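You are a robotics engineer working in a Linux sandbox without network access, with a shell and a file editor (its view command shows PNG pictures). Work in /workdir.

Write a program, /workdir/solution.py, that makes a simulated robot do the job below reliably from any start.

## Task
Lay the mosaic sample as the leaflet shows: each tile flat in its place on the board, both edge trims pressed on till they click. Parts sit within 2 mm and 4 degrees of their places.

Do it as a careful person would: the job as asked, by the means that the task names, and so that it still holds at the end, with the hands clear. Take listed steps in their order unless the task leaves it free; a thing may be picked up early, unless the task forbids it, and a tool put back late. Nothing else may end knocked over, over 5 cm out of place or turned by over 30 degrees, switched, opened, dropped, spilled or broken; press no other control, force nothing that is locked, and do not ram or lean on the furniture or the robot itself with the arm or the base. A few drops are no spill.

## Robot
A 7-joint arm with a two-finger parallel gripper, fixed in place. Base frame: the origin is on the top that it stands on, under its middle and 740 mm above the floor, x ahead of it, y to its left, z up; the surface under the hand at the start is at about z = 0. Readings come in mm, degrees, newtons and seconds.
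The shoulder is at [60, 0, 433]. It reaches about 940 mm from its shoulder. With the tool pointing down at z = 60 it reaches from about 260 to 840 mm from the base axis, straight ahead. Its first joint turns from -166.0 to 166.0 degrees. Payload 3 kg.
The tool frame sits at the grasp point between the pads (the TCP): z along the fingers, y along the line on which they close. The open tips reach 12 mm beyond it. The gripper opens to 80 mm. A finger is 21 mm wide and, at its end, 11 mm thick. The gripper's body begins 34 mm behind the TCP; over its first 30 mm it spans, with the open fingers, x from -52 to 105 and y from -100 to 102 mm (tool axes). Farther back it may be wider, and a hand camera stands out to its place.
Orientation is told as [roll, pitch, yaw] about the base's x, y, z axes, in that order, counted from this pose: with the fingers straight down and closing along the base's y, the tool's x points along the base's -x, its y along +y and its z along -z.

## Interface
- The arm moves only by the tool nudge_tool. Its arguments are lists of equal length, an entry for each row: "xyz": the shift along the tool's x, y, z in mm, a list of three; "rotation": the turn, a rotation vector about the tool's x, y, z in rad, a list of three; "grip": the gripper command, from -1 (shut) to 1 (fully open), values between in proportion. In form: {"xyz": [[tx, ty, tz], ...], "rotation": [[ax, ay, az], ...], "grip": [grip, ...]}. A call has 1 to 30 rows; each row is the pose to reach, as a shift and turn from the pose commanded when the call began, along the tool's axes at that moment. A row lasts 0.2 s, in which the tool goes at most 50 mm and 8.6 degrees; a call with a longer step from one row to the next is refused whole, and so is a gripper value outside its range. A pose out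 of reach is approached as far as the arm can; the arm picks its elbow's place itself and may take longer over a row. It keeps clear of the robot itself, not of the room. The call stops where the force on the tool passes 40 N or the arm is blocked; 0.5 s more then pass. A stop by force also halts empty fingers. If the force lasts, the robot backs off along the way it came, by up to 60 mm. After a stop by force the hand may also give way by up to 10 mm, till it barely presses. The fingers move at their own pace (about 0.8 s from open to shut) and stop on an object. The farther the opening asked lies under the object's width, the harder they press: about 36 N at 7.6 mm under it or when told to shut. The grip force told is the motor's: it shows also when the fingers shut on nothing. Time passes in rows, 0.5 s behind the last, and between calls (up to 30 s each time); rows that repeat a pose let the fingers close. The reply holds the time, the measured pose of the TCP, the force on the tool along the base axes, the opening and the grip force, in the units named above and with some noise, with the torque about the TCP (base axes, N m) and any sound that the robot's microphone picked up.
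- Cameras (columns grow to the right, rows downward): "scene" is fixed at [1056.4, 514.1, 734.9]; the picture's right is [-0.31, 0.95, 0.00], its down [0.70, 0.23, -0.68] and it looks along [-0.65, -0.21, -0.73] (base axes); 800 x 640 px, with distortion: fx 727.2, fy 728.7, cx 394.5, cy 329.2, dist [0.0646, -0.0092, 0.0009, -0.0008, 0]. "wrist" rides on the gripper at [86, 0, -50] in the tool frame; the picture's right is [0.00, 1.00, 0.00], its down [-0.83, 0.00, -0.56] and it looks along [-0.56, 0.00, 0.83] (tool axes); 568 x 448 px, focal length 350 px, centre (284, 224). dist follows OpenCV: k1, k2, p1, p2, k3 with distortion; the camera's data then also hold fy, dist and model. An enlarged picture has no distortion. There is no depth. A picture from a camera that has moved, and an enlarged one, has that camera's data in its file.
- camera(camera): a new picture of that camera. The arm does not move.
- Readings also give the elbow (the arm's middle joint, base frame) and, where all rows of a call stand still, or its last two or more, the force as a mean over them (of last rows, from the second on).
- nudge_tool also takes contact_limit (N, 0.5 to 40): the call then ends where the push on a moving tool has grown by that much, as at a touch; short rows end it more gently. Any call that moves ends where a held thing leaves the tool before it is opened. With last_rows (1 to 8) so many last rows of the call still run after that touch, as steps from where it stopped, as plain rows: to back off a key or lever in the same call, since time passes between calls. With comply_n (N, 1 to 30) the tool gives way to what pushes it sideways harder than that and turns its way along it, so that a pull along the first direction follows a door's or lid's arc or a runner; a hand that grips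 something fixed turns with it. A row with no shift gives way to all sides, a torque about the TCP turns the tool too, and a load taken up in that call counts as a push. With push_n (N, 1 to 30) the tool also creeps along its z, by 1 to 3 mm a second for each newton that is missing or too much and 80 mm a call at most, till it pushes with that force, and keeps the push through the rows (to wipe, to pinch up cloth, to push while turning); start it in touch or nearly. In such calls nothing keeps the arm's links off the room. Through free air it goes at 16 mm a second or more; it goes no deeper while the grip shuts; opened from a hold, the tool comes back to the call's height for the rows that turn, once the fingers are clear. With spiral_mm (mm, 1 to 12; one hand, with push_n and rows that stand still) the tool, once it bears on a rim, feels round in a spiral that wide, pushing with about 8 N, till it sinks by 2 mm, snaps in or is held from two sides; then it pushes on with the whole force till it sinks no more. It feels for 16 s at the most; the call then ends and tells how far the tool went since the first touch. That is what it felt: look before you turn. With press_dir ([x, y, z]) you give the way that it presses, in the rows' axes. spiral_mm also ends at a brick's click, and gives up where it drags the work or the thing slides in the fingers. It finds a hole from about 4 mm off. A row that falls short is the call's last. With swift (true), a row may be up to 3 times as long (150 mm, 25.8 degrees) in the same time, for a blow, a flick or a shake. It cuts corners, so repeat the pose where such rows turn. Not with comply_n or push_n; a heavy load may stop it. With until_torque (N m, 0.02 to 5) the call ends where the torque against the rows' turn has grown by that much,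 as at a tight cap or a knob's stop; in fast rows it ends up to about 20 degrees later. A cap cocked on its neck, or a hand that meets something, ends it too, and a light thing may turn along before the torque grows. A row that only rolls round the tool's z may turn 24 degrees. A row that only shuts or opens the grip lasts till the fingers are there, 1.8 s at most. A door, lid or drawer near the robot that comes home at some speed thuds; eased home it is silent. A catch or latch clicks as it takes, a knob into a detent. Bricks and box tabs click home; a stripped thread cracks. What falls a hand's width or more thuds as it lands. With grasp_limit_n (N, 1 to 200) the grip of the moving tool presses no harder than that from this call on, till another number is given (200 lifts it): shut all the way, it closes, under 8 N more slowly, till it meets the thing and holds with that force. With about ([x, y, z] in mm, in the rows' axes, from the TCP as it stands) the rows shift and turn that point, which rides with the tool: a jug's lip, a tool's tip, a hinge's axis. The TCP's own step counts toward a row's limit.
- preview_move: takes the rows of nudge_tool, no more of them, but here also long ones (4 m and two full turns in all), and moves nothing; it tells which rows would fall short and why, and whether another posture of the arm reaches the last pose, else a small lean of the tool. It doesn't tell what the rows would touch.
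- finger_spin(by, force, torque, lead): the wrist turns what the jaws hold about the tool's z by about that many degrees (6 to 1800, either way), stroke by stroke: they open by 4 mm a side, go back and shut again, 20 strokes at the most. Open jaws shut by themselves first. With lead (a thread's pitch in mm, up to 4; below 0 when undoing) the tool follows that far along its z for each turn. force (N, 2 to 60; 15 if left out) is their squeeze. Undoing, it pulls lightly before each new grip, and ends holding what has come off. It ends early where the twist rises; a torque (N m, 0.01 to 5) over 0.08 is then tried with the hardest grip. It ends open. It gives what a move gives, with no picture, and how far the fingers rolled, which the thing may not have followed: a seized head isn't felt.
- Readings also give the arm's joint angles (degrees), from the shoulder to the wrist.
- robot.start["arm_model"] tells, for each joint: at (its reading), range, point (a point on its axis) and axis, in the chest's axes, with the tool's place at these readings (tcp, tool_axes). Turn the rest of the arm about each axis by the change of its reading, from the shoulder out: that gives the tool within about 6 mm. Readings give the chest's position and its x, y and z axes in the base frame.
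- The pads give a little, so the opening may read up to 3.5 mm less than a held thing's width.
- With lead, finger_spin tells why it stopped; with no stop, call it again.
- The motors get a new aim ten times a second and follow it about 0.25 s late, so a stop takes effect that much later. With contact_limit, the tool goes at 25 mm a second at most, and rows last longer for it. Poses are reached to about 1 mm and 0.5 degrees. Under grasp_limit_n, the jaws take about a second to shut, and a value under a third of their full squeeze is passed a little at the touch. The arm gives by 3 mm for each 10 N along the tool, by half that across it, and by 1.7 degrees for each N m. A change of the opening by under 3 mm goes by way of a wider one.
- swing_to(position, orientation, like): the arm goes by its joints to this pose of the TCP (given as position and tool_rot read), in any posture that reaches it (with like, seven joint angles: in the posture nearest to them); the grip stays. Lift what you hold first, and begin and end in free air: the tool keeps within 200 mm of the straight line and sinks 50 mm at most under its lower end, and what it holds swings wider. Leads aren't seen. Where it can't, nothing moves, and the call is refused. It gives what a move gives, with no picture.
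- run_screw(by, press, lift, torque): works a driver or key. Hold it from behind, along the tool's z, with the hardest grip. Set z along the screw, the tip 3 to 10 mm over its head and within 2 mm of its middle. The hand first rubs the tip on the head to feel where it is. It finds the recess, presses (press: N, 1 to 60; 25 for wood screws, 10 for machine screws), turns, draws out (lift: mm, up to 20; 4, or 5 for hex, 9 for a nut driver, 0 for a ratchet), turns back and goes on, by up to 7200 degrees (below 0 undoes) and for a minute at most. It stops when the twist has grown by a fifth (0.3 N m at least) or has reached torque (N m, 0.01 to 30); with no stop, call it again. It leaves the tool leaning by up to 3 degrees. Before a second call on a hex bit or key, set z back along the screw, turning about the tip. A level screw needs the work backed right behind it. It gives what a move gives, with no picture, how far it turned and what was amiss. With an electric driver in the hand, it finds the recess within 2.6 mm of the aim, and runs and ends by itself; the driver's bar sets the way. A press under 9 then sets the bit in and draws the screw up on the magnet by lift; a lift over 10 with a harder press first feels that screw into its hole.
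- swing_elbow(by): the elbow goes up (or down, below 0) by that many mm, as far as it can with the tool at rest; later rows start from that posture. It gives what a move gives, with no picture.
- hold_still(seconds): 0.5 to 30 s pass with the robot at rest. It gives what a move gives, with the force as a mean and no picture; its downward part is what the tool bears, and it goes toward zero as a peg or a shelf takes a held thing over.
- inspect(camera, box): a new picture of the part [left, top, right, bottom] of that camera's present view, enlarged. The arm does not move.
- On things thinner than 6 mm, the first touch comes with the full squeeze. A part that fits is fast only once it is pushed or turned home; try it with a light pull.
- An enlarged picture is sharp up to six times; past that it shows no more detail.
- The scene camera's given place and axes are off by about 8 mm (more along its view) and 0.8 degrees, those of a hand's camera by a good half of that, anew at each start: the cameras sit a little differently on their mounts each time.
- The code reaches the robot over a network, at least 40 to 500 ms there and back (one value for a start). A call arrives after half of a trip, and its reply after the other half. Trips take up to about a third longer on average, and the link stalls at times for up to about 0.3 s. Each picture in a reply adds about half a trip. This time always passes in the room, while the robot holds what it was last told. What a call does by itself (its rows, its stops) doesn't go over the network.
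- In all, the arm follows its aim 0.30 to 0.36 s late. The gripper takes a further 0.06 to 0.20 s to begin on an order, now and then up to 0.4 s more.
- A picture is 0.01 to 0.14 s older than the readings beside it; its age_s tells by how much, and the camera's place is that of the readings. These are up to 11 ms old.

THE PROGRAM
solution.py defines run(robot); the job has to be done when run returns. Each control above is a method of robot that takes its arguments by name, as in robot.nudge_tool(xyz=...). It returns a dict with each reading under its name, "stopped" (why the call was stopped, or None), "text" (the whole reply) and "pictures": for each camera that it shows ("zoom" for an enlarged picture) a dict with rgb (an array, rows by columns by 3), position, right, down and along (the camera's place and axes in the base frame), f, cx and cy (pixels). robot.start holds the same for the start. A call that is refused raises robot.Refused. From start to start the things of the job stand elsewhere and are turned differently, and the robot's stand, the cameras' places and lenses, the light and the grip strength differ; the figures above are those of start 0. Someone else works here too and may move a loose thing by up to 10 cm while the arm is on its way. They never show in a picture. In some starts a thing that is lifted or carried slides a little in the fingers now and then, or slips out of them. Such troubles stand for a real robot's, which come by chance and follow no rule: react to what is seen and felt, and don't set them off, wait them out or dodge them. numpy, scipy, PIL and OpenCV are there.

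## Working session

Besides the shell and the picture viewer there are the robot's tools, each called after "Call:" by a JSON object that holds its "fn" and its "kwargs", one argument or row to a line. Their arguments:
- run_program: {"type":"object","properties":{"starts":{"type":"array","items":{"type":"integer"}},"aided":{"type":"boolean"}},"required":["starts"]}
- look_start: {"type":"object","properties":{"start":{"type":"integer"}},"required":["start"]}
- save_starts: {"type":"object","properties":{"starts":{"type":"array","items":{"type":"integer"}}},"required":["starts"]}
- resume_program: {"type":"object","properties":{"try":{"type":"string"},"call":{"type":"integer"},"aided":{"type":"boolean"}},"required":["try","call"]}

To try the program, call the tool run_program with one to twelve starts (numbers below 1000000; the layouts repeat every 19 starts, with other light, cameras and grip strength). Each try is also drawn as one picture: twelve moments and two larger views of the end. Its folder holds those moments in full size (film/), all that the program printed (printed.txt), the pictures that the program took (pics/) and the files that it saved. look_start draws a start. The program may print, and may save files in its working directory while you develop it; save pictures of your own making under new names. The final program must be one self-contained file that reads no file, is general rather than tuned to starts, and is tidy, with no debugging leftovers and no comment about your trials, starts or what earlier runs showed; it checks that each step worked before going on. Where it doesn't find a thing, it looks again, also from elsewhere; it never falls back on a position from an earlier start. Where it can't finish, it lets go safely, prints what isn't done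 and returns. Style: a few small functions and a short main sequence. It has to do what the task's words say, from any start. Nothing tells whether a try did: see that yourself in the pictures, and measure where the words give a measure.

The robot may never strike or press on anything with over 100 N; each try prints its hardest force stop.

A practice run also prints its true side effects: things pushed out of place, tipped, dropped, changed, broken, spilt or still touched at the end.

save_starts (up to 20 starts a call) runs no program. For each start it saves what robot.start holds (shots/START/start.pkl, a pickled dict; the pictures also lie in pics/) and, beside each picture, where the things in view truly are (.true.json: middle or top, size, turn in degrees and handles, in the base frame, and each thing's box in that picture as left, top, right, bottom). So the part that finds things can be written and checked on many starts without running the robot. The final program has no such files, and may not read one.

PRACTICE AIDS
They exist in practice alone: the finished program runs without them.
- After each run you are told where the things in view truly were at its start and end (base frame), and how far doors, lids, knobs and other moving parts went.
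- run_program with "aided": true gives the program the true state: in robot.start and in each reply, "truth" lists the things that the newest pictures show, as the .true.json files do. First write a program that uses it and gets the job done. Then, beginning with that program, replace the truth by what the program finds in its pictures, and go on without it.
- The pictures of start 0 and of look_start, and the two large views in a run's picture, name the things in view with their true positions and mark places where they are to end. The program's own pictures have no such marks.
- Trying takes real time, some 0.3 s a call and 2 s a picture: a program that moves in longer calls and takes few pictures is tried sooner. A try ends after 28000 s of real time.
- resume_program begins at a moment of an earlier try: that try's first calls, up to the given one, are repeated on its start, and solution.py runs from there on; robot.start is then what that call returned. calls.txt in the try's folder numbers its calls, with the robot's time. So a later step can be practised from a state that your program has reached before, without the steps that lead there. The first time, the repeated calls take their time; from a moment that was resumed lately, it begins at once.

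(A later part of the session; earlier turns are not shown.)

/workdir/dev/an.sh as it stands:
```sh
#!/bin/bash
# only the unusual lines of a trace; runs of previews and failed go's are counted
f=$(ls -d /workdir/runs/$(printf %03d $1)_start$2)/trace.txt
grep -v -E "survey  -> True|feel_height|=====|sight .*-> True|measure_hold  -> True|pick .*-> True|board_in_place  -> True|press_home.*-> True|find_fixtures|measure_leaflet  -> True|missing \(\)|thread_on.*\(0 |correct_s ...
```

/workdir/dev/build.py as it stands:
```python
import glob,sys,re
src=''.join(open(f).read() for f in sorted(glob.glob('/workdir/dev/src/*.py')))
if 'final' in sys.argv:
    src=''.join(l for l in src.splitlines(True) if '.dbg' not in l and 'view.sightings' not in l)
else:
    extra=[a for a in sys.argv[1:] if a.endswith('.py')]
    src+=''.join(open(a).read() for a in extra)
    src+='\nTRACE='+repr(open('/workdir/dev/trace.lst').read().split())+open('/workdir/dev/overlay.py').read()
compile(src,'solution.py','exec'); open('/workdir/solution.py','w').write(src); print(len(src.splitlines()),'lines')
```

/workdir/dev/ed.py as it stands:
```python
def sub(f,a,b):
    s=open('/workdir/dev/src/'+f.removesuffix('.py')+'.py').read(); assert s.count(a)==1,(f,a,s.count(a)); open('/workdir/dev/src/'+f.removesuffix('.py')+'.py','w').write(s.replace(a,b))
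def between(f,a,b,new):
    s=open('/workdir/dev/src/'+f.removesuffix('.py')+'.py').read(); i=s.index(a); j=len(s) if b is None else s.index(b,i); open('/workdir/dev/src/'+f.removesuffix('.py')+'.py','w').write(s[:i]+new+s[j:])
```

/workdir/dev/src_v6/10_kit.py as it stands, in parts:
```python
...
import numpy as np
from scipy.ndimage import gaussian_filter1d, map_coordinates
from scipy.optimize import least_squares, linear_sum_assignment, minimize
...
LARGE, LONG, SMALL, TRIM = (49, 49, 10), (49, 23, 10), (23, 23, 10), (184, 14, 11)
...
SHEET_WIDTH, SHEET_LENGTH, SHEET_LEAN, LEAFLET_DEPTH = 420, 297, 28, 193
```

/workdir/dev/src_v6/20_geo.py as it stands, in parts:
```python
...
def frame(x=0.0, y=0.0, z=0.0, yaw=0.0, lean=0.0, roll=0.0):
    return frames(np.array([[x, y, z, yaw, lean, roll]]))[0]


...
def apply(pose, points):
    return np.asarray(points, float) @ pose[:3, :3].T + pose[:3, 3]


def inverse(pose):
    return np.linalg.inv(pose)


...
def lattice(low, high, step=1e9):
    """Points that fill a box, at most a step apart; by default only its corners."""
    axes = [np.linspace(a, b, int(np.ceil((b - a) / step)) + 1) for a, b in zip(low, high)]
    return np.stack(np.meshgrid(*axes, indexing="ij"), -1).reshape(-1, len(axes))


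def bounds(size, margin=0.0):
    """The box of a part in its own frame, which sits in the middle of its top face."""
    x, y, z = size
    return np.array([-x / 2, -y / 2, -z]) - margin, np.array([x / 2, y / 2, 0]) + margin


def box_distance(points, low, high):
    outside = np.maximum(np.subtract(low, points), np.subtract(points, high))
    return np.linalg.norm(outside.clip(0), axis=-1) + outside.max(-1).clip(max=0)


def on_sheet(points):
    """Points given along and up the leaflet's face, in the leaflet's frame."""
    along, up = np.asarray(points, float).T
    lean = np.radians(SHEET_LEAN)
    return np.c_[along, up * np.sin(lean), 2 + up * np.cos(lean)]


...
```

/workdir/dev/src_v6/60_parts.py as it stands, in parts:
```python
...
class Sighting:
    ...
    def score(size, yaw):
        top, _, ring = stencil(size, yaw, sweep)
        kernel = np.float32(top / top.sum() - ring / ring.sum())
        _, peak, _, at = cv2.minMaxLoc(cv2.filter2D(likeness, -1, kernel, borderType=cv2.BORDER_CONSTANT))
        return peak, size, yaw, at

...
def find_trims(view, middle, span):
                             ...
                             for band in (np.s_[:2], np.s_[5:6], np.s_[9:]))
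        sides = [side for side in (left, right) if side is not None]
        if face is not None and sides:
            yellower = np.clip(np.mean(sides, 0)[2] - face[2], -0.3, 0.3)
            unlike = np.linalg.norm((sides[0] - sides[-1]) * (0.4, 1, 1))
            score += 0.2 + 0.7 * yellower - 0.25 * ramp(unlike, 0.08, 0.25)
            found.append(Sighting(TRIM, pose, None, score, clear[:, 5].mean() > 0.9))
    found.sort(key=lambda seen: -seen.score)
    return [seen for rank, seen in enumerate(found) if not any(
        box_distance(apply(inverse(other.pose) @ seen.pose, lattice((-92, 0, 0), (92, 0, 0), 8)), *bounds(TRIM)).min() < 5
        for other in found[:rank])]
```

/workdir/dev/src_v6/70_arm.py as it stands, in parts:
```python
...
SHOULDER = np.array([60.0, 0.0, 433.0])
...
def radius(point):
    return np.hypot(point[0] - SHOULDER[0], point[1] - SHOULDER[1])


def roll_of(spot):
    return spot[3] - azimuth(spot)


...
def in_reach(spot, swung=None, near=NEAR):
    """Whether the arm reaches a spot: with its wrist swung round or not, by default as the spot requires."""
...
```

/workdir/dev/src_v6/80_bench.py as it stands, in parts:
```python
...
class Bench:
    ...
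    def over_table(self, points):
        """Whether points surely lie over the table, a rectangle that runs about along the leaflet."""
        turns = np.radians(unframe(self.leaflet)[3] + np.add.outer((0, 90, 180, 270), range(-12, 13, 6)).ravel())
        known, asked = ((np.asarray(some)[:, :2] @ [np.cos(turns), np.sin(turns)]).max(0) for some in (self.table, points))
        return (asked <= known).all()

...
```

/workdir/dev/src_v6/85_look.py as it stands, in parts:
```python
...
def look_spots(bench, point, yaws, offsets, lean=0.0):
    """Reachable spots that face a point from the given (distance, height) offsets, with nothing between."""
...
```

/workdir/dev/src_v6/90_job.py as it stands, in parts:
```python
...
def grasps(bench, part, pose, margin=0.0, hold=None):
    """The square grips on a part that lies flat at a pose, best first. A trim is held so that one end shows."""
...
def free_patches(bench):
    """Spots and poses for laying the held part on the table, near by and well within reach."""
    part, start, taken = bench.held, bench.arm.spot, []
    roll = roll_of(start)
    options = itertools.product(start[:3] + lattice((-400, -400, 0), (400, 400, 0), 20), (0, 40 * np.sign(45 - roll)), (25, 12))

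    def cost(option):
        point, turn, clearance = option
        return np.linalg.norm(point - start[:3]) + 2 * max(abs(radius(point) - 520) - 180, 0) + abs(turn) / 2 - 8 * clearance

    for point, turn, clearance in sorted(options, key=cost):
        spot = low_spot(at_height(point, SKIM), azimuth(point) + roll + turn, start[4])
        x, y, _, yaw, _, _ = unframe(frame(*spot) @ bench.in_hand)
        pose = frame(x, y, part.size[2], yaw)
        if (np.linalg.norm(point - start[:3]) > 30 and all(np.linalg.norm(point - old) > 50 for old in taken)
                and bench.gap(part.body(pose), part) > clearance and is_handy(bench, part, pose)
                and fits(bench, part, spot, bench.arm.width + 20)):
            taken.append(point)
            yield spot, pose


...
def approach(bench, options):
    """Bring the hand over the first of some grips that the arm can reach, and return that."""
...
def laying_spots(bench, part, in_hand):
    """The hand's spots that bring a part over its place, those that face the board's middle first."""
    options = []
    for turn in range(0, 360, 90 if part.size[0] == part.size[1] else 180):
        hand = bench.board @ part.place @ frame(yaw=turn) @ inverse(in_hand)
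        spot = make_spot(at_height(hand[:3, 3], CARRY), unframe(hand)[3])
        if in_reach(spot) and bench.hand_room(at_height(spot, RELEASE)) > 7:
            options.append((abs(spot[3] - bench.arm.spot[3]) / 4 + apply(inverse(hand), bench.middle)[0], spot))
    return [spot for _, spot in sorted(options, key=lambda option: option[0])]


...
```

```bash
cd /workdir/dev; for s in 80 94 84 93 79 92 76 82; do echo "== $s"; ./an.sh 37 $s 150 | head -50; done
```

```text
== 80
 29 34 measure_board 1 -> True ([-0.3 0.29 -0.7 1.61 -1.49 -3.96 0.25 -0.31 -0.26] 0.93 8 4) 
 98 138 pick blue large tile G[ 785.4 -360.8 17.4 172.7 20. ] o63.00000000000001 -> False 
 103 147 set_down -> None 
 150 211 pick teal long tile G[ 300.3 -378.1 15.5 19.4 0. ] o37 -> False 
 247 324 STOP pick the held thing left the tool (349.10 -249.70 58.30) (-0.20 1.00 0.30) 18.70
 252 334 change_on_board white large tile -> None 0.13 
 275 361 fit_freely white large tile [ 348.9 -250.5 10. 61.9 0. 0. ] -> [ 348.9 -251.1 9.5 61.6 -0.7 0.1] (0.62 3) 
 275 361 find_dropped white large tile -> None 
 288 377 STOP pick the held thing left the tool (348.70 -250.90 55.80) (0.10 0.90 0.70) 30.30
 294 392 change_on_board white large tile -> None 0.11 
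 315 416 fit_freely white large tile [ 349. -249.8 10. 63.8 0. 0. ] -> [ 348.8 -250.2 9.6 63.8 -0.2 0.2] (0.62 3) 
 315 416 find_dropped white large tile -> None 
 363 484 STOP pick the held thing left the tool (699.90 -238.20 58.30) (-0.40 0.00 1.00) 0.20
 368 493 change_on_board grey long tile -> None 0.18 
 385 513 sight grey long tile -> False 
 400 538 fit_freely grey long tile [ 696.9 -230.4 10. 36. 0. 0. ] -> [ 696.7 -230.9 9.6 37.4 -0.7 -0.6] (0.54 3) 
 400 538 find_dropped grey long tile -> None [5.0]
   (15 previews, 15 body ; 3 go failed 465 620 go [ 174.94 -170.57 38.5 125.39 0. ] -> False )
 471 632 pick blue small tile G[ 174.9 -170.6 16.4 125.4 -12. ] o37.0 -> False 
 476 640 set_down -> None 
 688 923 thread_on [ 466.25 -308.45 58. 79.2 0. ] -> None ((1.50 0) 37.80) 
 717 967 shove gold edge trim -> True 
 732 985 STOP place/carry/go the held thing left the tool (601.60 -193.10 57.40) (-0.20 0.70 0.60) 0.00
   (0 previews, 0 body ; 1 go failed 732 988 go [ 564.87 -298.44 58. -100.8 0. ] -> False )
 735 993 change_on_board gold edge trim -> [ 615.9 -188.4 28. 9. 0. 0. ] 0.51 
 747 1010 fit_freely gold edge trim [ 615.9 -188.4 28. 9. 0. 0. ] -> None (0.18 3) 
 768 1041 fit_freely gold edge trim [ 631.3 -150.6 11. -174.7 0. 0. ] -> [ 630.7 -150.9 10.3 -174.8 0.1 -2.3] (0.48 3) 
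 768 1041 find_dropped gold edge trim -> None 
 797 1080 STOP place/thread_on the force on the tool changed by as much (560.10 -326.60 38.00) (0.60 0.50 0.20) 13.70
== 94
 30 46 measure_board 1 -> True ([-0.83 -0.69 -0.13 1.04 2.12 -4.2 0.16 -0.23 0.27] 0.99 8 4) 
   (3 previews, 3 body ; 0 go failed)
 300 505 shove blue small tile -> False 
 313 533 pick gold edge trim G[604. 63.9 15.5 176.6 0. ] o28 -> False 
 313 533 take_rake blue small tile -> True 
 325 568 rake blue small tile -> None 
 334 592 set_down -> None 
   (5 previews, 5 body ; 1 go failed 395 701 go [205.95 22.41 90. 180.1 0. ] -> False )
 414 739 pick black long tile G[205. 23.6 16.4 199. -12. ] o66.2494879839376 -> False 
 419 750 set_down -> None 
 468 838 pick blue long tile G[849.8 61.9 16.4 166.7 12. ] o37.0 -> False 
 473 848 set_down -> None 
 652 1141 STOP place/thread_on the force on the tool changed by as much (464.30 12.80 38.00) (0.90 0.50 -0.10) 13.80
== 84
 34 45 measure_board 1 -> True ([ 2.46 -2.59 -0.67 -1.75 -1.75 5.63 0.51 -0.17 -0.11] 0.98 8 4) 
 43 60 noted 11 missing (black small tile)
 48 69 noted 10 missing (black small tile)
 49 69 noted 11 missing (black small tile)
 55 83 noted 6 missing (black small tile)
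 56 83 noted 11 missing (black small tile)
 74 120 shove white long tile -> False 
 87 150 pick gold edge trim G[385.5 363.2 15.5 215.2 0. ] o28 -> False 
 87 150 take_rake white long tile -> True 
 95 167 rake white long tile -> None 
 100 177 set_down -> None 
   (7 previews, 7 body ; 1 go failed 112 188 go [226.83 105.24 38.5 155.45 0. ] -> False )
 120 204 pick white long tile G[226.8 105.2 16.4 145.4 -12. ] o63.00000000000001 -> False 
 125 214 set_down -> None 
 278 445 pick black small tile G[699. 331.1 15.5 -13.2 0. ] o37 -> False 
 291 467 pick black small tile G[705.4 421.3 16.4 171.7 12. ] o37.0 -> False 
 296 476 set_down -> None 
 514 828 pick black long tile G[233.5 216.9 16.4 206.7 -12. ] o63.00000000000001 -> False 
 519 839 set_down -> None 
== 93
 31 42 measure_board 1 -> True ([ 2.65 -2.23 0.73 -0.61 -1.84 3.76 -0.53 0.27 -0.04] 0.98 8 4) 
 40 55 noted 11 missing (black long tile)
 43 61 noted 10 missing (black long tile)
 44 61 noted 10 missing (black long tile)
 415 609 pick teal small tile G[ 846.6 -127.8 17.4 129.4 20. ] o37.0 -> False 
 420 619 set_down -> None 
 489 717 STOP place/thread_on the force on the tool changed by as much (470.20 -295.70 37.80) (0.70 0.10 0.60) 13.50
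 490 721 thread_on [ 467.09 -295.59 58. 3.71 0. ] -> None ((1.50 0) 37.80) 
== 79
 30 37 measure_board 1 -> True ([ 0.08 1.43 0.38 -0.2 -1.07 -3.58 -0.06 0.42 -0.22] 0.97 8 3) 
 39 52 noted 11 missing (gold edge trim)
 184 261 pick black small tile G[690.7 468.5 16.4 205.8 12. ] o37.0 -> False 
 189 270 set_down -> None 
 422 605 pick teal small tile G[674.7 519.3 17.4 199.3 20. ] o37.0 -> False 
 427 614 set_down -> None 
 492 708 shove gold edge trim -> True 
 516 742 STOP place/thread_on the force on the tool changed by as much (528.70 271.30 39.80) (0.50 -0.20 1.90) 13.70
 524 755 thread_on [528.2 271. 58. 225.3 0. ] -> None ((1.50 0) 37.90) 
 571 822 STOP place/thread_on the force on the tool changed by as much (460.90 338.00 37.80) (-0.30 0.60 0.20) 13.60
== 92
 27 38 measure_board 1 -> True ([ 1.1 3.75 -0.1 0.48 -4.68 4.4 0.08 0.1 0.04] 0.83 7 3) 
 38 54 noted 11 missing (white long tile)
   (5 previews, 5 body ; 1 go failed 62 93 go [221.69 -13.35 38.5 159.45 0. ] -> False )
 68 104 pick white long tile G[221.7 -13.3 16.4 149.5 -12. ] o64.81812228969167 -> False 
 77 121 set_down -> None 
 168 254 pick teal long tile G[179.2 125. 17.8 185.7 -25. ] o37.0 -> False 
 177 272 set_down -> None 
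 417 616 pick black long tile G[247.9 224.6 14.5 131.8 0. ] o66.2494879839376 -> False 
 422 625 set_down -> None 
 652 941 STOP place/thread_on the force on the tool changed by as much (380.90 -67.10 39.80) (0.40 0.20 0.40) 13.70
 661 952 STOP place/thread_on the force on the tool changed by as much (378.50 -68.70 40.00) (-0.10 -0.50 -2.00) 13.70
 668 961 STOP place/thread_on the force on the tool changed by as much (381.90 -67.40 39.70) (-0.80 0.90 -0.10) 13.70
== 76
 30 43 measure_board 1 -> True ([-3.86 -2.69 -0.46 3.25 1.84 -2.81 0.42 0.19 -0.4 ] 0.88 8 3) 
   (8 previews, 8 body ; 0 go failed)
 150 246 REFUSED swing_to (409.41 94.12 130.00) [ 43. 35. -38. 133. -130. -27. -10.] it found no way there; nothing moved
   (0 previews, 0 body ; 1 go failed 150 246 go [448.88 289.13 58. 135.96 0. ] -> False )
 476 778 pick teal small tile G[569.8 632. 17.4 74.7 -20. ] o37.0 -> False 
 481 788 set_down -> None 
 569 927 thread_on [416.48 305.12 58. 225.96 0. ] -> None ((1.50 0) 37.90) 
 597 977 STOP shove the force on the tool changed by as much (397.10 543.20 14.70) (0.10 -0.40 0.60) 0.00
 598 981 shove gold edge trim -> True 
 607 997 shove gold edge trim -> True 
== 82
 32 35 measure_board 1 -> True ([-0.56 -4.6 0.21 1.44 -2.02 4.61 0.18 0.74 0.11] 0.98 8 3) 
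 251 334 pick grey long tile G[230.1 26.8 14.5 204.5 0. ] o66.2494879839376 -> False 
 256 344 set_down -> None 
 496 663 shove gold edge trim -> False 
   (10 previews, 10 body ; 2 go failed 519 692 go [173.97 261.72 39.5 98.38 0. ] -> False )
 534 723 pick gold edge trim G[174.9 260.7 17.4 268.4 -12. ] o28.000000000000004 -> False 
   (2 previews, 0 body joint 5, 6 ; 0 go failed)
 539 727 REFUSED swing_to (282.43 332.45 115.41) [ 50. 20. -6. 157. -146. -4. -68.] it found no way there; nothing moved
   (0 previews, 0 body ; 1 go failed 539 727 go [274.91 340.7 58. 219.92 -12. ] -> False )
 544 739 set_down -> None 
 610 825 STOP place/thread_on the force on the tool changed by as much (514.20 183.60 38.80) (-1.50 0.70 1.10) 13.70
```

```bash
cd /workdir/dev; python3 build.py final; python3 -m pyflakes ../solution.py 2>&1 | head; cat > lint.py <<'E'
import ast,re,collections
src=open('/workdir/solution.py').read(); t=ast.parse(src)
words=collections.Counter(re.findall(r'[A-Za-z_]\w*',re.sub(r'""".*?"""|#.*','',src,flags=re.S) if 0 else src))
names=collections.Counter()
for n in ast.walk(t):
    if isinstance(n,ast.Name) and isinstance(n.ctx,ast.Load): names[n.id]+=1
    if isinstance(n,ast.Attribute) and isinstance(n.ctx,ast.Load): names[n.attr]+=1
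for n in ast.walk(t):
    if isinstance(n,(ast.FunctionDef,ast.ClassDef)) and not names[n.name] and not n.name.startswith('__'): print('unused def',n.name)
    if isinstance(n,ast.alias) and not names[(n.asname or n.name)]: print('unused import',n.name)
    if isinstance(n,ast.Attribute) and isinstance(n.ctx,ast.Store) and not names[n.attr]: print('unused attr',n.attr)
for n in t.body:
    if isinstance(n,ast.Assign):
        for m in ast.walk(n):
            if isinstance(m,ast.Name) and isinstance(m.ctx,ast.Store) and not names[m.id]: print('unused global',m.id)
for f in ast.walk(t):
    if isinstance(f,ast.FunctionDef):
        st={m.id for m in ast.walk(f) if isinstance(m,ast.Name) and isinstance(m.ctx,ast.Store)}|{a.arg for a in f.args.args}
        ld={m.id for m in ast.walk(f) if isinstance(m,ast.Name) and isinstance(m.ctx,ast.Load)}
        for v in st-ld-{'_','self'}: print('unused local',f.name,v)
        if f.end_lineno-f.lineno>26: print('long',f.name,f.end_lineno-f.lineno)
print('max line',max(map(len,src.splitlines())), sum(len(l)>120 for l in src.splitlines()))
E
python3 lint.py; grep -n "dbg\|truth\|print(" ../solution.py; cat overlay.py; cat trace.lst
```

```text
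1583 lines
python3.13: No module named pyflakes
unused def run
unused import map_coordinates
long find_pattern 28
unused local leaflet_edges eye
long match_edges 31
long find_tiles 36
long find_trims 30
max line 136 16
1580:        print("Stopped:", trouble)
1583:    print("Not laid: " + ", ".join(left) if left else "All tiles and both trims are laid.")


# ======== development overlay
import pickle, time, traceback, sys, functools
np.set_printoptions(precision=2, suppress=True, linewidth=200)
LOG, STACK, G = [], [], {}
def _fmt(v):
    if isinstance(v, Part): return str(v)
    if isinstance(v, Bench) or isinstance(v, Arm) or isinstance(v, View): return ''
    if isinstance(v, Grasp): return f'G{v.spot.round(1)} o{v.opening}'
    if isinstance(v, np.ndarray): return str(unframe(v).round(1)) if v.shape == (4, 4) else str(v.round(2))
    if isinstance(v, (tuple, list)): return '(' + ' '.join(_fmt(a) for a in v) + ')'
    if isinstance(v, (float, np.floating)): return '%.2f' % v
    if callable(v): return ''
    return str(v)
def say(*a):
    G['out'].write('%4d %5.0f %s%s\n' % (G['n'], G['bench'].arm.reply['t'], ' ' * len(STACK), ' '.join(_fmt(x) for x in a))); G['out'].flush()
def _trace(f, show=True):
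    @functools.wraps(f)
    def w(*a, **k):
        STACK.append(f.__name__); w.dbg = None; t = time.process_time()
        try: r = f(*a, **k)
        finally: STACK.pop()
        if show is True or (show and show(r)): say(f.__name__, *[x for x in a if not isinstance(x, list)][:2 if f.__name__ == 'go' else 9], '->', r, '' if w.dbg is None else w.dbg, '[%.1f]' % (time.process_time() - t) if time.process_time() - t > 4 else '')
        return r
    return w
for _n in TRACE:
    if _n.lstrip('-') in globals(): globals()[_n.lstrip('-')] = _trace(globals()[_n.lstrip('-')], _n[0] != '-')
Bench.go = _trace(Bench.go, lambda r: not r)
Arm.settle = _trace(Arm.settle, lambda r: not r)
def _pack(items):
    for l in items:
        if 'view' not in l: continue
        v = l.pop('view'); l.update(png=cv2.imencode('.jpg', v.rgb.astype('u1'), [cv2.IMWRITE_JPEG_QUALITY, 98, cv2.IMWRITE_JPEG_SAMPLING_FACTOR, cv2.IMWRITE_JPEG_SAMPLING_FACTOR_444])[1], clear=cv2.imencode('.png', v.clear.astype('u1'))[1], f=v.focal, c=v.centre, camera=v.camera,
            sightings=[(s.size, s.pose, s.colour, s.score) for s in getattr(v, 'sightings', [])])
_look = Bench.look
def look(self, camera='wrist', box=None):
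    _pack(LOG); v = _look(self, camera, box)
    LOG.append(dict(n=G['n'], tag='/'.join(STACK), cam=camera, view=v, hand=self.arm.hand, width=self.arm.width, truth=G.get('truth'), board=self.board, leaflet=self.leaflet, mount=self.mount, err=self.camera_error['wrist'],
        held=None if self.held is None else self.parts.index(self.held), in_hand=None if self.in_hand is None else self.in_hand.copy(), part=G.get('part'), parts=[(p.pose, p.laid) for p in self.parts]))
    return v
Bench.look = look
_note = Bench.note_parts
def note(self, view, *a):
    r = _note(self, view, *a)
    if 'sight' not in STACK: say('noted', len(r), 'missing', [p for p in self.parts if not p.laid and p.pose is None])
    return r
Bench.note_parts = note
_lay = lay
def lay(bench, part):
    G['part'] = bench.parts.index(part); say('=====', G['part'], part, part.pose); n = G['n']
    try: _lay(bench, part)
    except Trouble as t:
        say('TROUBLE', t); print('TROUBLE', t)
        if bench.held is not None: raise
lay.__wrapped__ = _lay
_let_go = let_go
def let_go(bench, pose, spare):
    if HOLD_PICS and 'place' in STACK:
        STACK.append('held'); bench.look(box=None if bench.held.size == TRIM else [142, 224, 426, 448]); STACK.pop()
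    _let_go(bench, pose, spare)
_init = Bench.__init__
def init(self, robot): _init(self, robot); G['bench'] = self
Bench.__init__ = init
class Spy:
    def __init__(s, r): s.r = r; s.start = r.start; s.Refused = r.Refused
    def __getattr__(s, name):
        def call(**k):
            try: r = getattr(s.r, name)(**k); G['n'] += 1
            except s.Refused as e: say('REFUSED', name, k.get('position'), np.round(G['bench'].arm.reply['joint angles']), str(e)[:40]); raise
            if name == 'swing_to': G['calls'].append((G['n'], 'SWING', {a: r[a] for a in ('t', 'position', 'tool_rot', 'contact_force', 'moment', 'gripper_width', 'joint angles')}))
            if name == 'inspect': G['truth'] = r.get('truth')
            if name == 'preview_move' and r.get('would fall short'): say('preview', r['would fall short'][:110])
            if name == 'nudge_tool':
                if r.get('heard') and not 'press_home' in STACK: say('heard', r['heard'], '/'.join(STACK), r['position'])
                if r['stopped'] and not ('feel_height' in STACK and 'asked' in r['stopped']): say('STOP', '/'.join(STACK), r['stopped'].split(': ')[-1].split(';')[0][:40], r['position'], r['contact_force'], r['gripper_width'])
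                G['calls'].append((G['n'], '/'.join(STACK), {a: r[a] for a in ('t', 'position', 'tool_rot', 'contact_force', 'moment', 'gripper_width', 'joint angles')}))
            return r
        return call
_run = run
def run(robot):
    G.update(n=0, out=open('trace.txt', 'w'), calls=[]); t = time.time()
    try: _run(Spy(robot))
    except Exception: print(traceback.format_exc()[-700:]); say(traceback.format_exc())
    _pack(LOG)
    pickle.dump((LOG, G['calls']), open('log.pkl', 'wb')); print('calls', G['n'], 'pics', len(LOG), 'real %.0f cpu %.0f mem %d' % (time.time() - t, time.process_time(), __import__('resource').getrusage(0).ru_maxrss / 1000))
HOLD_PICS = True
find_fixtures measure_board measure_leaflet correct_scene_camera -survey sight shove rake take_rake pick measure_hold board_in_place -feel_height -place -carry press_home set_down find_dropped fit_freely change_on_board -keep_record thread_on -check_work
```

```bash
cd /workdir/dev; awk 'length>120{print FILENAME":"FNR": "$0}' src/*.py; cat ed.py
```

```text
src/60_parts.py:40:     _, size, yaw, _ = max(score(size, yaw) for size in sizes for yaw in range(0, 90 if size[0] == size[1] else 180, step))
src/60_parts.py:138:         box_distance(apply(inverse(other.pose) @ seen.pose, lattice((-92, 0, 0), (92, 0, 0), 8)), *bounds(TRIM)).min() < 5
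src/80_bench.py:57:         known, asked = ((np.asarray(some)[:, :2] @ [np.cos(turns), np.sin(turns)]).max(0) for some in (self.table, points))
src/80_bench.py:66:             outside = [z * np.sin(lean) - y * np.cos(lean), abs(x) - SHEET_WIDTH / 2, z - SHEET_LENGTH * np.cos(lean) - 3]
src/80_bench.py:80:         things = [(part.pose, part.size) for part in self.parts if part.pose is not None and part not in (but, self.held)]
src/80_bench.py:136:             inner, outer, bulge = (np.r_[apply(frame(*SHOULDER[:2], z, heading), point), heading + yaw, 0] for point, yaw in
src/80_bench.py:137:                                    (((220, 0, 0), roll), ((400, 0, 0), plain), ((320, 70 * (side or arm.side), 0), plain)))
src/80_bench.py:139:             places.append((room - abs(turn) / 5 + 10 * (self.held is not None and self.over_table([outer])), inner, outer))
src/80_bench.py:155:         if (arm.side == side and (near or self.held is not None) and all(in_reach(spot, True) for spot in (goal, *onward))
src/80_bench.py:179:         finger = np.r_[lattice((-13, half - 2, -15), (13, half + 15, -15)), lattice((-15, half - 2, 36), (15, half + 36, 36))]
src/85_look.py:83:     for spot in itertools.islice(look_spots(bench, apply(bench.leaflet, (0, -15, 5)), yaws, [(150, 320), (220, 320)], 10), 4):
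src/85_look.py:159:         offsets = [(0, 90), (45, 130)] * (part.size != TRIM and not tried) + [(45, 170), (110, 190), (150, 240), (220, 240), (220, 130)]
src/90_job.py:165:     options = itertools.product(start[:3] + lattice((-400, -400, 0), (400, 400, 0), 20), (0, 40 * np.sign(45 - roll)), (25, 12))
src/90_job.py:169:         return np.linalg.norm(point - start[:3]) + 2 * max(abs(radius(point) - 520) - 180, 0) + abs(turn) / 2 - 8 * clearance
src/90_job.py:248:             grasp = approach(bench, (grasp for lean in leans for grasp in grasps(bench, trim, trim.pose, 0, (-75, 7.5, lean))))
src/90_job.py:332:     circles = [spot + np.r_[apply(frame(yaw=turn), (min(1 + turn / 360, 3), 0, 0)), 0, 0] for turn in range(0, 1080, 30)]
def sub(f,a,b):
    s=open('/workdir/dev/src/'+f.removesuffix('.py')+'.py').read(); assert s.count(a)==1,(f,a,s.count(a)); open('/workdir/dev/src/'+f.removesuffix('.py')+'.py','w').write(s.replace(a,b))
def between(f,a,b,new):
    s=open('/workdir/dev/src/'+f.removesuffix('.py')+'.py').read(); i=s.index(a); j=len(s) if b is None else s.index(b,i); open('/workdir/dev/src/'+f.removesuffix('.py')+'.py','w').write(s[:i]+new+s[j:])
```

```bash
cd /workdir/dev; cat > tidy1.py <<'E'
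from ed import *
sub('10_kit','gaussian_filter1d, map_coordinates','gaussian_filter1d')
sub('60_parts','''    _, size, yaw, _ = max(score(size, yaw) for size in sizes for yaw in range(0, 90 if size[0] == size[1] else 180, step))
''','''    _, size, yaw, _ = max(score(size, yaw) for size in sizes for yaw in range(0, symmetry(size), step))
''')
sub('20_geo','''def box_distance(''','''def symmetry(size):
    """The least turn after which a part looks the same."""
    return 90 if size[0] == size[1] else 180


def box_distance(''')
sub('90_job','range(0, 360, 90 if part.size[0] == part.size[1] else 180)','range(0, 360, symmetry(part.size))')
between('60_parts','    return [seen for rank, seen in enumerate(found)',None,'''    spine = lattice((-TRIM[0] / 2, 0, 0), (TRIM[0] / 2, 0, 0), 8)
    return [seen for rank, seen in enumerate(found) if all(
        box_distance(apply(inverse(other.pose) @ seen.pose, spine), *bounds(TRIM)).min() >= 5 for other in found[:rank])]
''')
sub('80_bench','''        known, asked = ((np.asarray(some)[:, :2] @ [np.cos(turns), np.sin(turns)]).max(0) for some in (self.table, points))
        return (asked <= known).all()
''','''        outwards = [np.cos(turns), np.sin(turns)]
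        return ((np.asarray(points)[:, :2] @ outwards).max(0) <= (self.table[:, :2] @ outwards).max(0)).all()
''')
sub('80_bench','''            lean = np.radians(SHEET_LEAN)
            outside = [z * np.sin(lean) - y * np.cos(lean), abs(x) - SHEET_WIDTH / 2, z - SHEET_LENGTH * np.cos(lean) - 3]
''','''            sine, cosine = np.sin(np.radians(SHEET_LEAN)), np.cos(np.radians(SHEET_LEAN))
            outside = [z * sine - y * cosine, abs(x) - SHEET_WIDTH / 2, z - SHEET_LENGTH * cosine - 3]
''')
sub('80_bench','''        things = [(part.pose, part.size) for part in self.parts if part.pose is not None and part not in (but, self.held)]
''','''        things = [(part.pose, part.size) for part in self.parts
                  if part.pose is not None and part not in (but, self.held)]
''')
sub('80_bench','''            inner, outer, bulge = (np.r_[apply(frame(*SHOULDER[:2], z, heading), point), heading + yaw, 0] for point, yaw in
                                   (((220, 0, 0), roll), ((400, 0, 0), plain), ((320, 70 * (side or arm.side), 0), plain)))
''','''            stops = ((220, 0, roll), (400, 0, plain), (320, 70 * (side or arm.side), plain))
            inner, outer, bulge = (np.r_[apply(frame(*SHOULDER[:2], z, heading), (x, y, 0)), heading + yaw, 0]
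                                   for x, y, yaw in stops)
''')
sub('80_bench','''            places.append((room - abs(turn) / 5 + 10 * (self.held is not None and self.over_table([outer])), inner, outer))
''','''            safe = self.held is not None and self.over_table([outer])
            places.append((room - abs(turn) / 5 + 10 * safe, inner, outer))
''')
sub('80_bench','''        if (arm.side == side and (near or self.held is not None) and all(in_reach(spot, True) for spot in (goal, *onward))
                and (abs(goal - arm.spot)[:4] < (250, 250, 250, 50)).all()):
''','''        short = (abs(goal - arm.spot)[:4] < (250, 250, 250, 50)).all()
        if (arm.side == side and short and (near or self.held is not None)
                and all(in_reach(spot, True) for spot in (goal, *onward))):
''')
sub('80_bench','''        finger = np.r_[lattice((-13, half - 2, -15), (13, half + 15, -15)), lattice((-15, half - 2, 36), (15, half + 36, 36))]
''','''        finger = np.r_[lattice((-13, half - 2, -15), (13, half + 15, -15)),
                       lattice((-15, half - 2, 36), (15, half + 36, 36))]
''')
sub('85_look','''    for spot in itertools.islice(look_spots(bench, apply(bench.leaflet, (0, -15, 5)), yaws, [(150, 320), (220, 320)], 10), 4):
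''','''    spots = look_spots(bench, apply(bench.leaflet, (0, -15, 5)), yaws, [(150, 320), (220, 320)], 10)
    for spot in itertools.islice(spots, 4):
''')
sub('85_look','''        offsets = [(0, 90), (45, 130)] * (part.size != TRIM and not tried) + [(45, 170), (110, 190), (150, 240), (220, 240), (220, 130)]
''','''        offsets = [(0, 90), (45, 130)] if part.size != TRIM and not tried else []
        offsets += [(45, 170), (110, 190), (150, 240), (220, 240), (220, 130)]
''')
sub('90_job','''    roll = roll_of(start)
    options = itertools.product(start[:3] + lattice((-400, -400, 0), (400, 400, 0), 20), (0, 40 * np.sign(45 - roll)), (25, 12))
''','''    roll, points = roll_of(start), start[:3] + lattice((-400, -400, 0), (400, 400, 0), 20)
    options = itertools.product(points, (0, 40 * np.sign(45 - roll)), (25, 12))
''')
sub('90_job','''        return np.linalg.norm(point - start[:3]) + 2 * max(abs(radius(point) - 520) - 180, 0) + abs(turn) / 2 - 8 * clearance
''','''        stretch = max(abs(radius(point) - 520) - 180, 0)
        return np.linalg.norm(point - start[:3]) + 2 * stretch + abs(turn) / 2 - 8 * clearance
''')
sub('90_job','''            grasp = approach(bench, (grasp for lean in leans for grasp in grasps(bench, trim, trim.pose, 0, (-75, 7.5, lean))))
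''','''            options = (grasp for lean in leans for grasp in grasps(bench, trim, trim.pose, 0, (-75, 7.5, lean)))
            grasp = approach(bench, options)
''')
sub('90_job','''    circles = [spot + np.r_[apply(frame(yaw=turn), (min(1 + turn / 360, 3), 0, 0)), 0, 0] for turn in range(0, 1080, 30)]
''','''    circles = [spot + np.r_[min(1 + turn / 360, 3) * frame(yaw=turn)[:3, 0], 0, 0] for turn in range(0, 1080, 30)]
''')
E
python3 tidy1.py && python3 build.py && timeout 500 python3 t11.py 16 | tail -5; python3 build.py final; python3 lint.py; awk 'length>120{print FILENAME":"FNR": "$0}' src/*.py
```

```text
1697 lines
16 wall from shoulder 519
   0 white long tile [222. -13.] r163 pinch n8 off [0. 0.] twist 15 lean 0 rel 164 open 67 room 10 -> [320.   0.] r482 dyaw 3 1.0s
   2 teal long tile [179. 125.] r173 pinch n8 off [-0.  0.] twist 0 lean -25 rel 139 open 37 room 8 -> [300. 100.] r476 dyaw -18 1.7s
   7 black long tile [247. 225.] r293 pinch n8 off [ 0. -0.] twist 10 lean 0 rel 82 open 66 room 6 -> [60. -0.] r334 dyaw -8 0.2s
1597 lines
unused def run
long find_pattern 28
unused local leaflet_edges eye
long match_edges 31
long find_tiles 36
long find_trims 30
long sight 27
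max line 121 1
src/60_parts.py:139:         box_distance(apply(inverse(other.pose) @ seen.pose, spine), *bounds(TRIM)).min() >= 5 for other in found[:rank])]
```

```bash
cd /workdir/dev; python3 - <<'E'
from ed import *
between('60_parts','    return [seen for rank, seen in enumerate(found)',None,'''    return [seen for rank, seen in enumerate(found)
            if all(box_distance(apply(inverse(other.pose) @ seen.pose, spine), *bounds(TRIM)).min() >= 5
                   for other in found[:rank])]
''')
E
python3 build.py final; ls ../runs/037_start80; df -h /workdir | tail -1; du -sh ../runs
```

```text
1598 lines
calls.txt
film
film.png
log.pkl
pics
printed.txt
solution.py
trace.txt
/dev/vda        252G  3.6G   78G   5% /
2.0G	../runs
```

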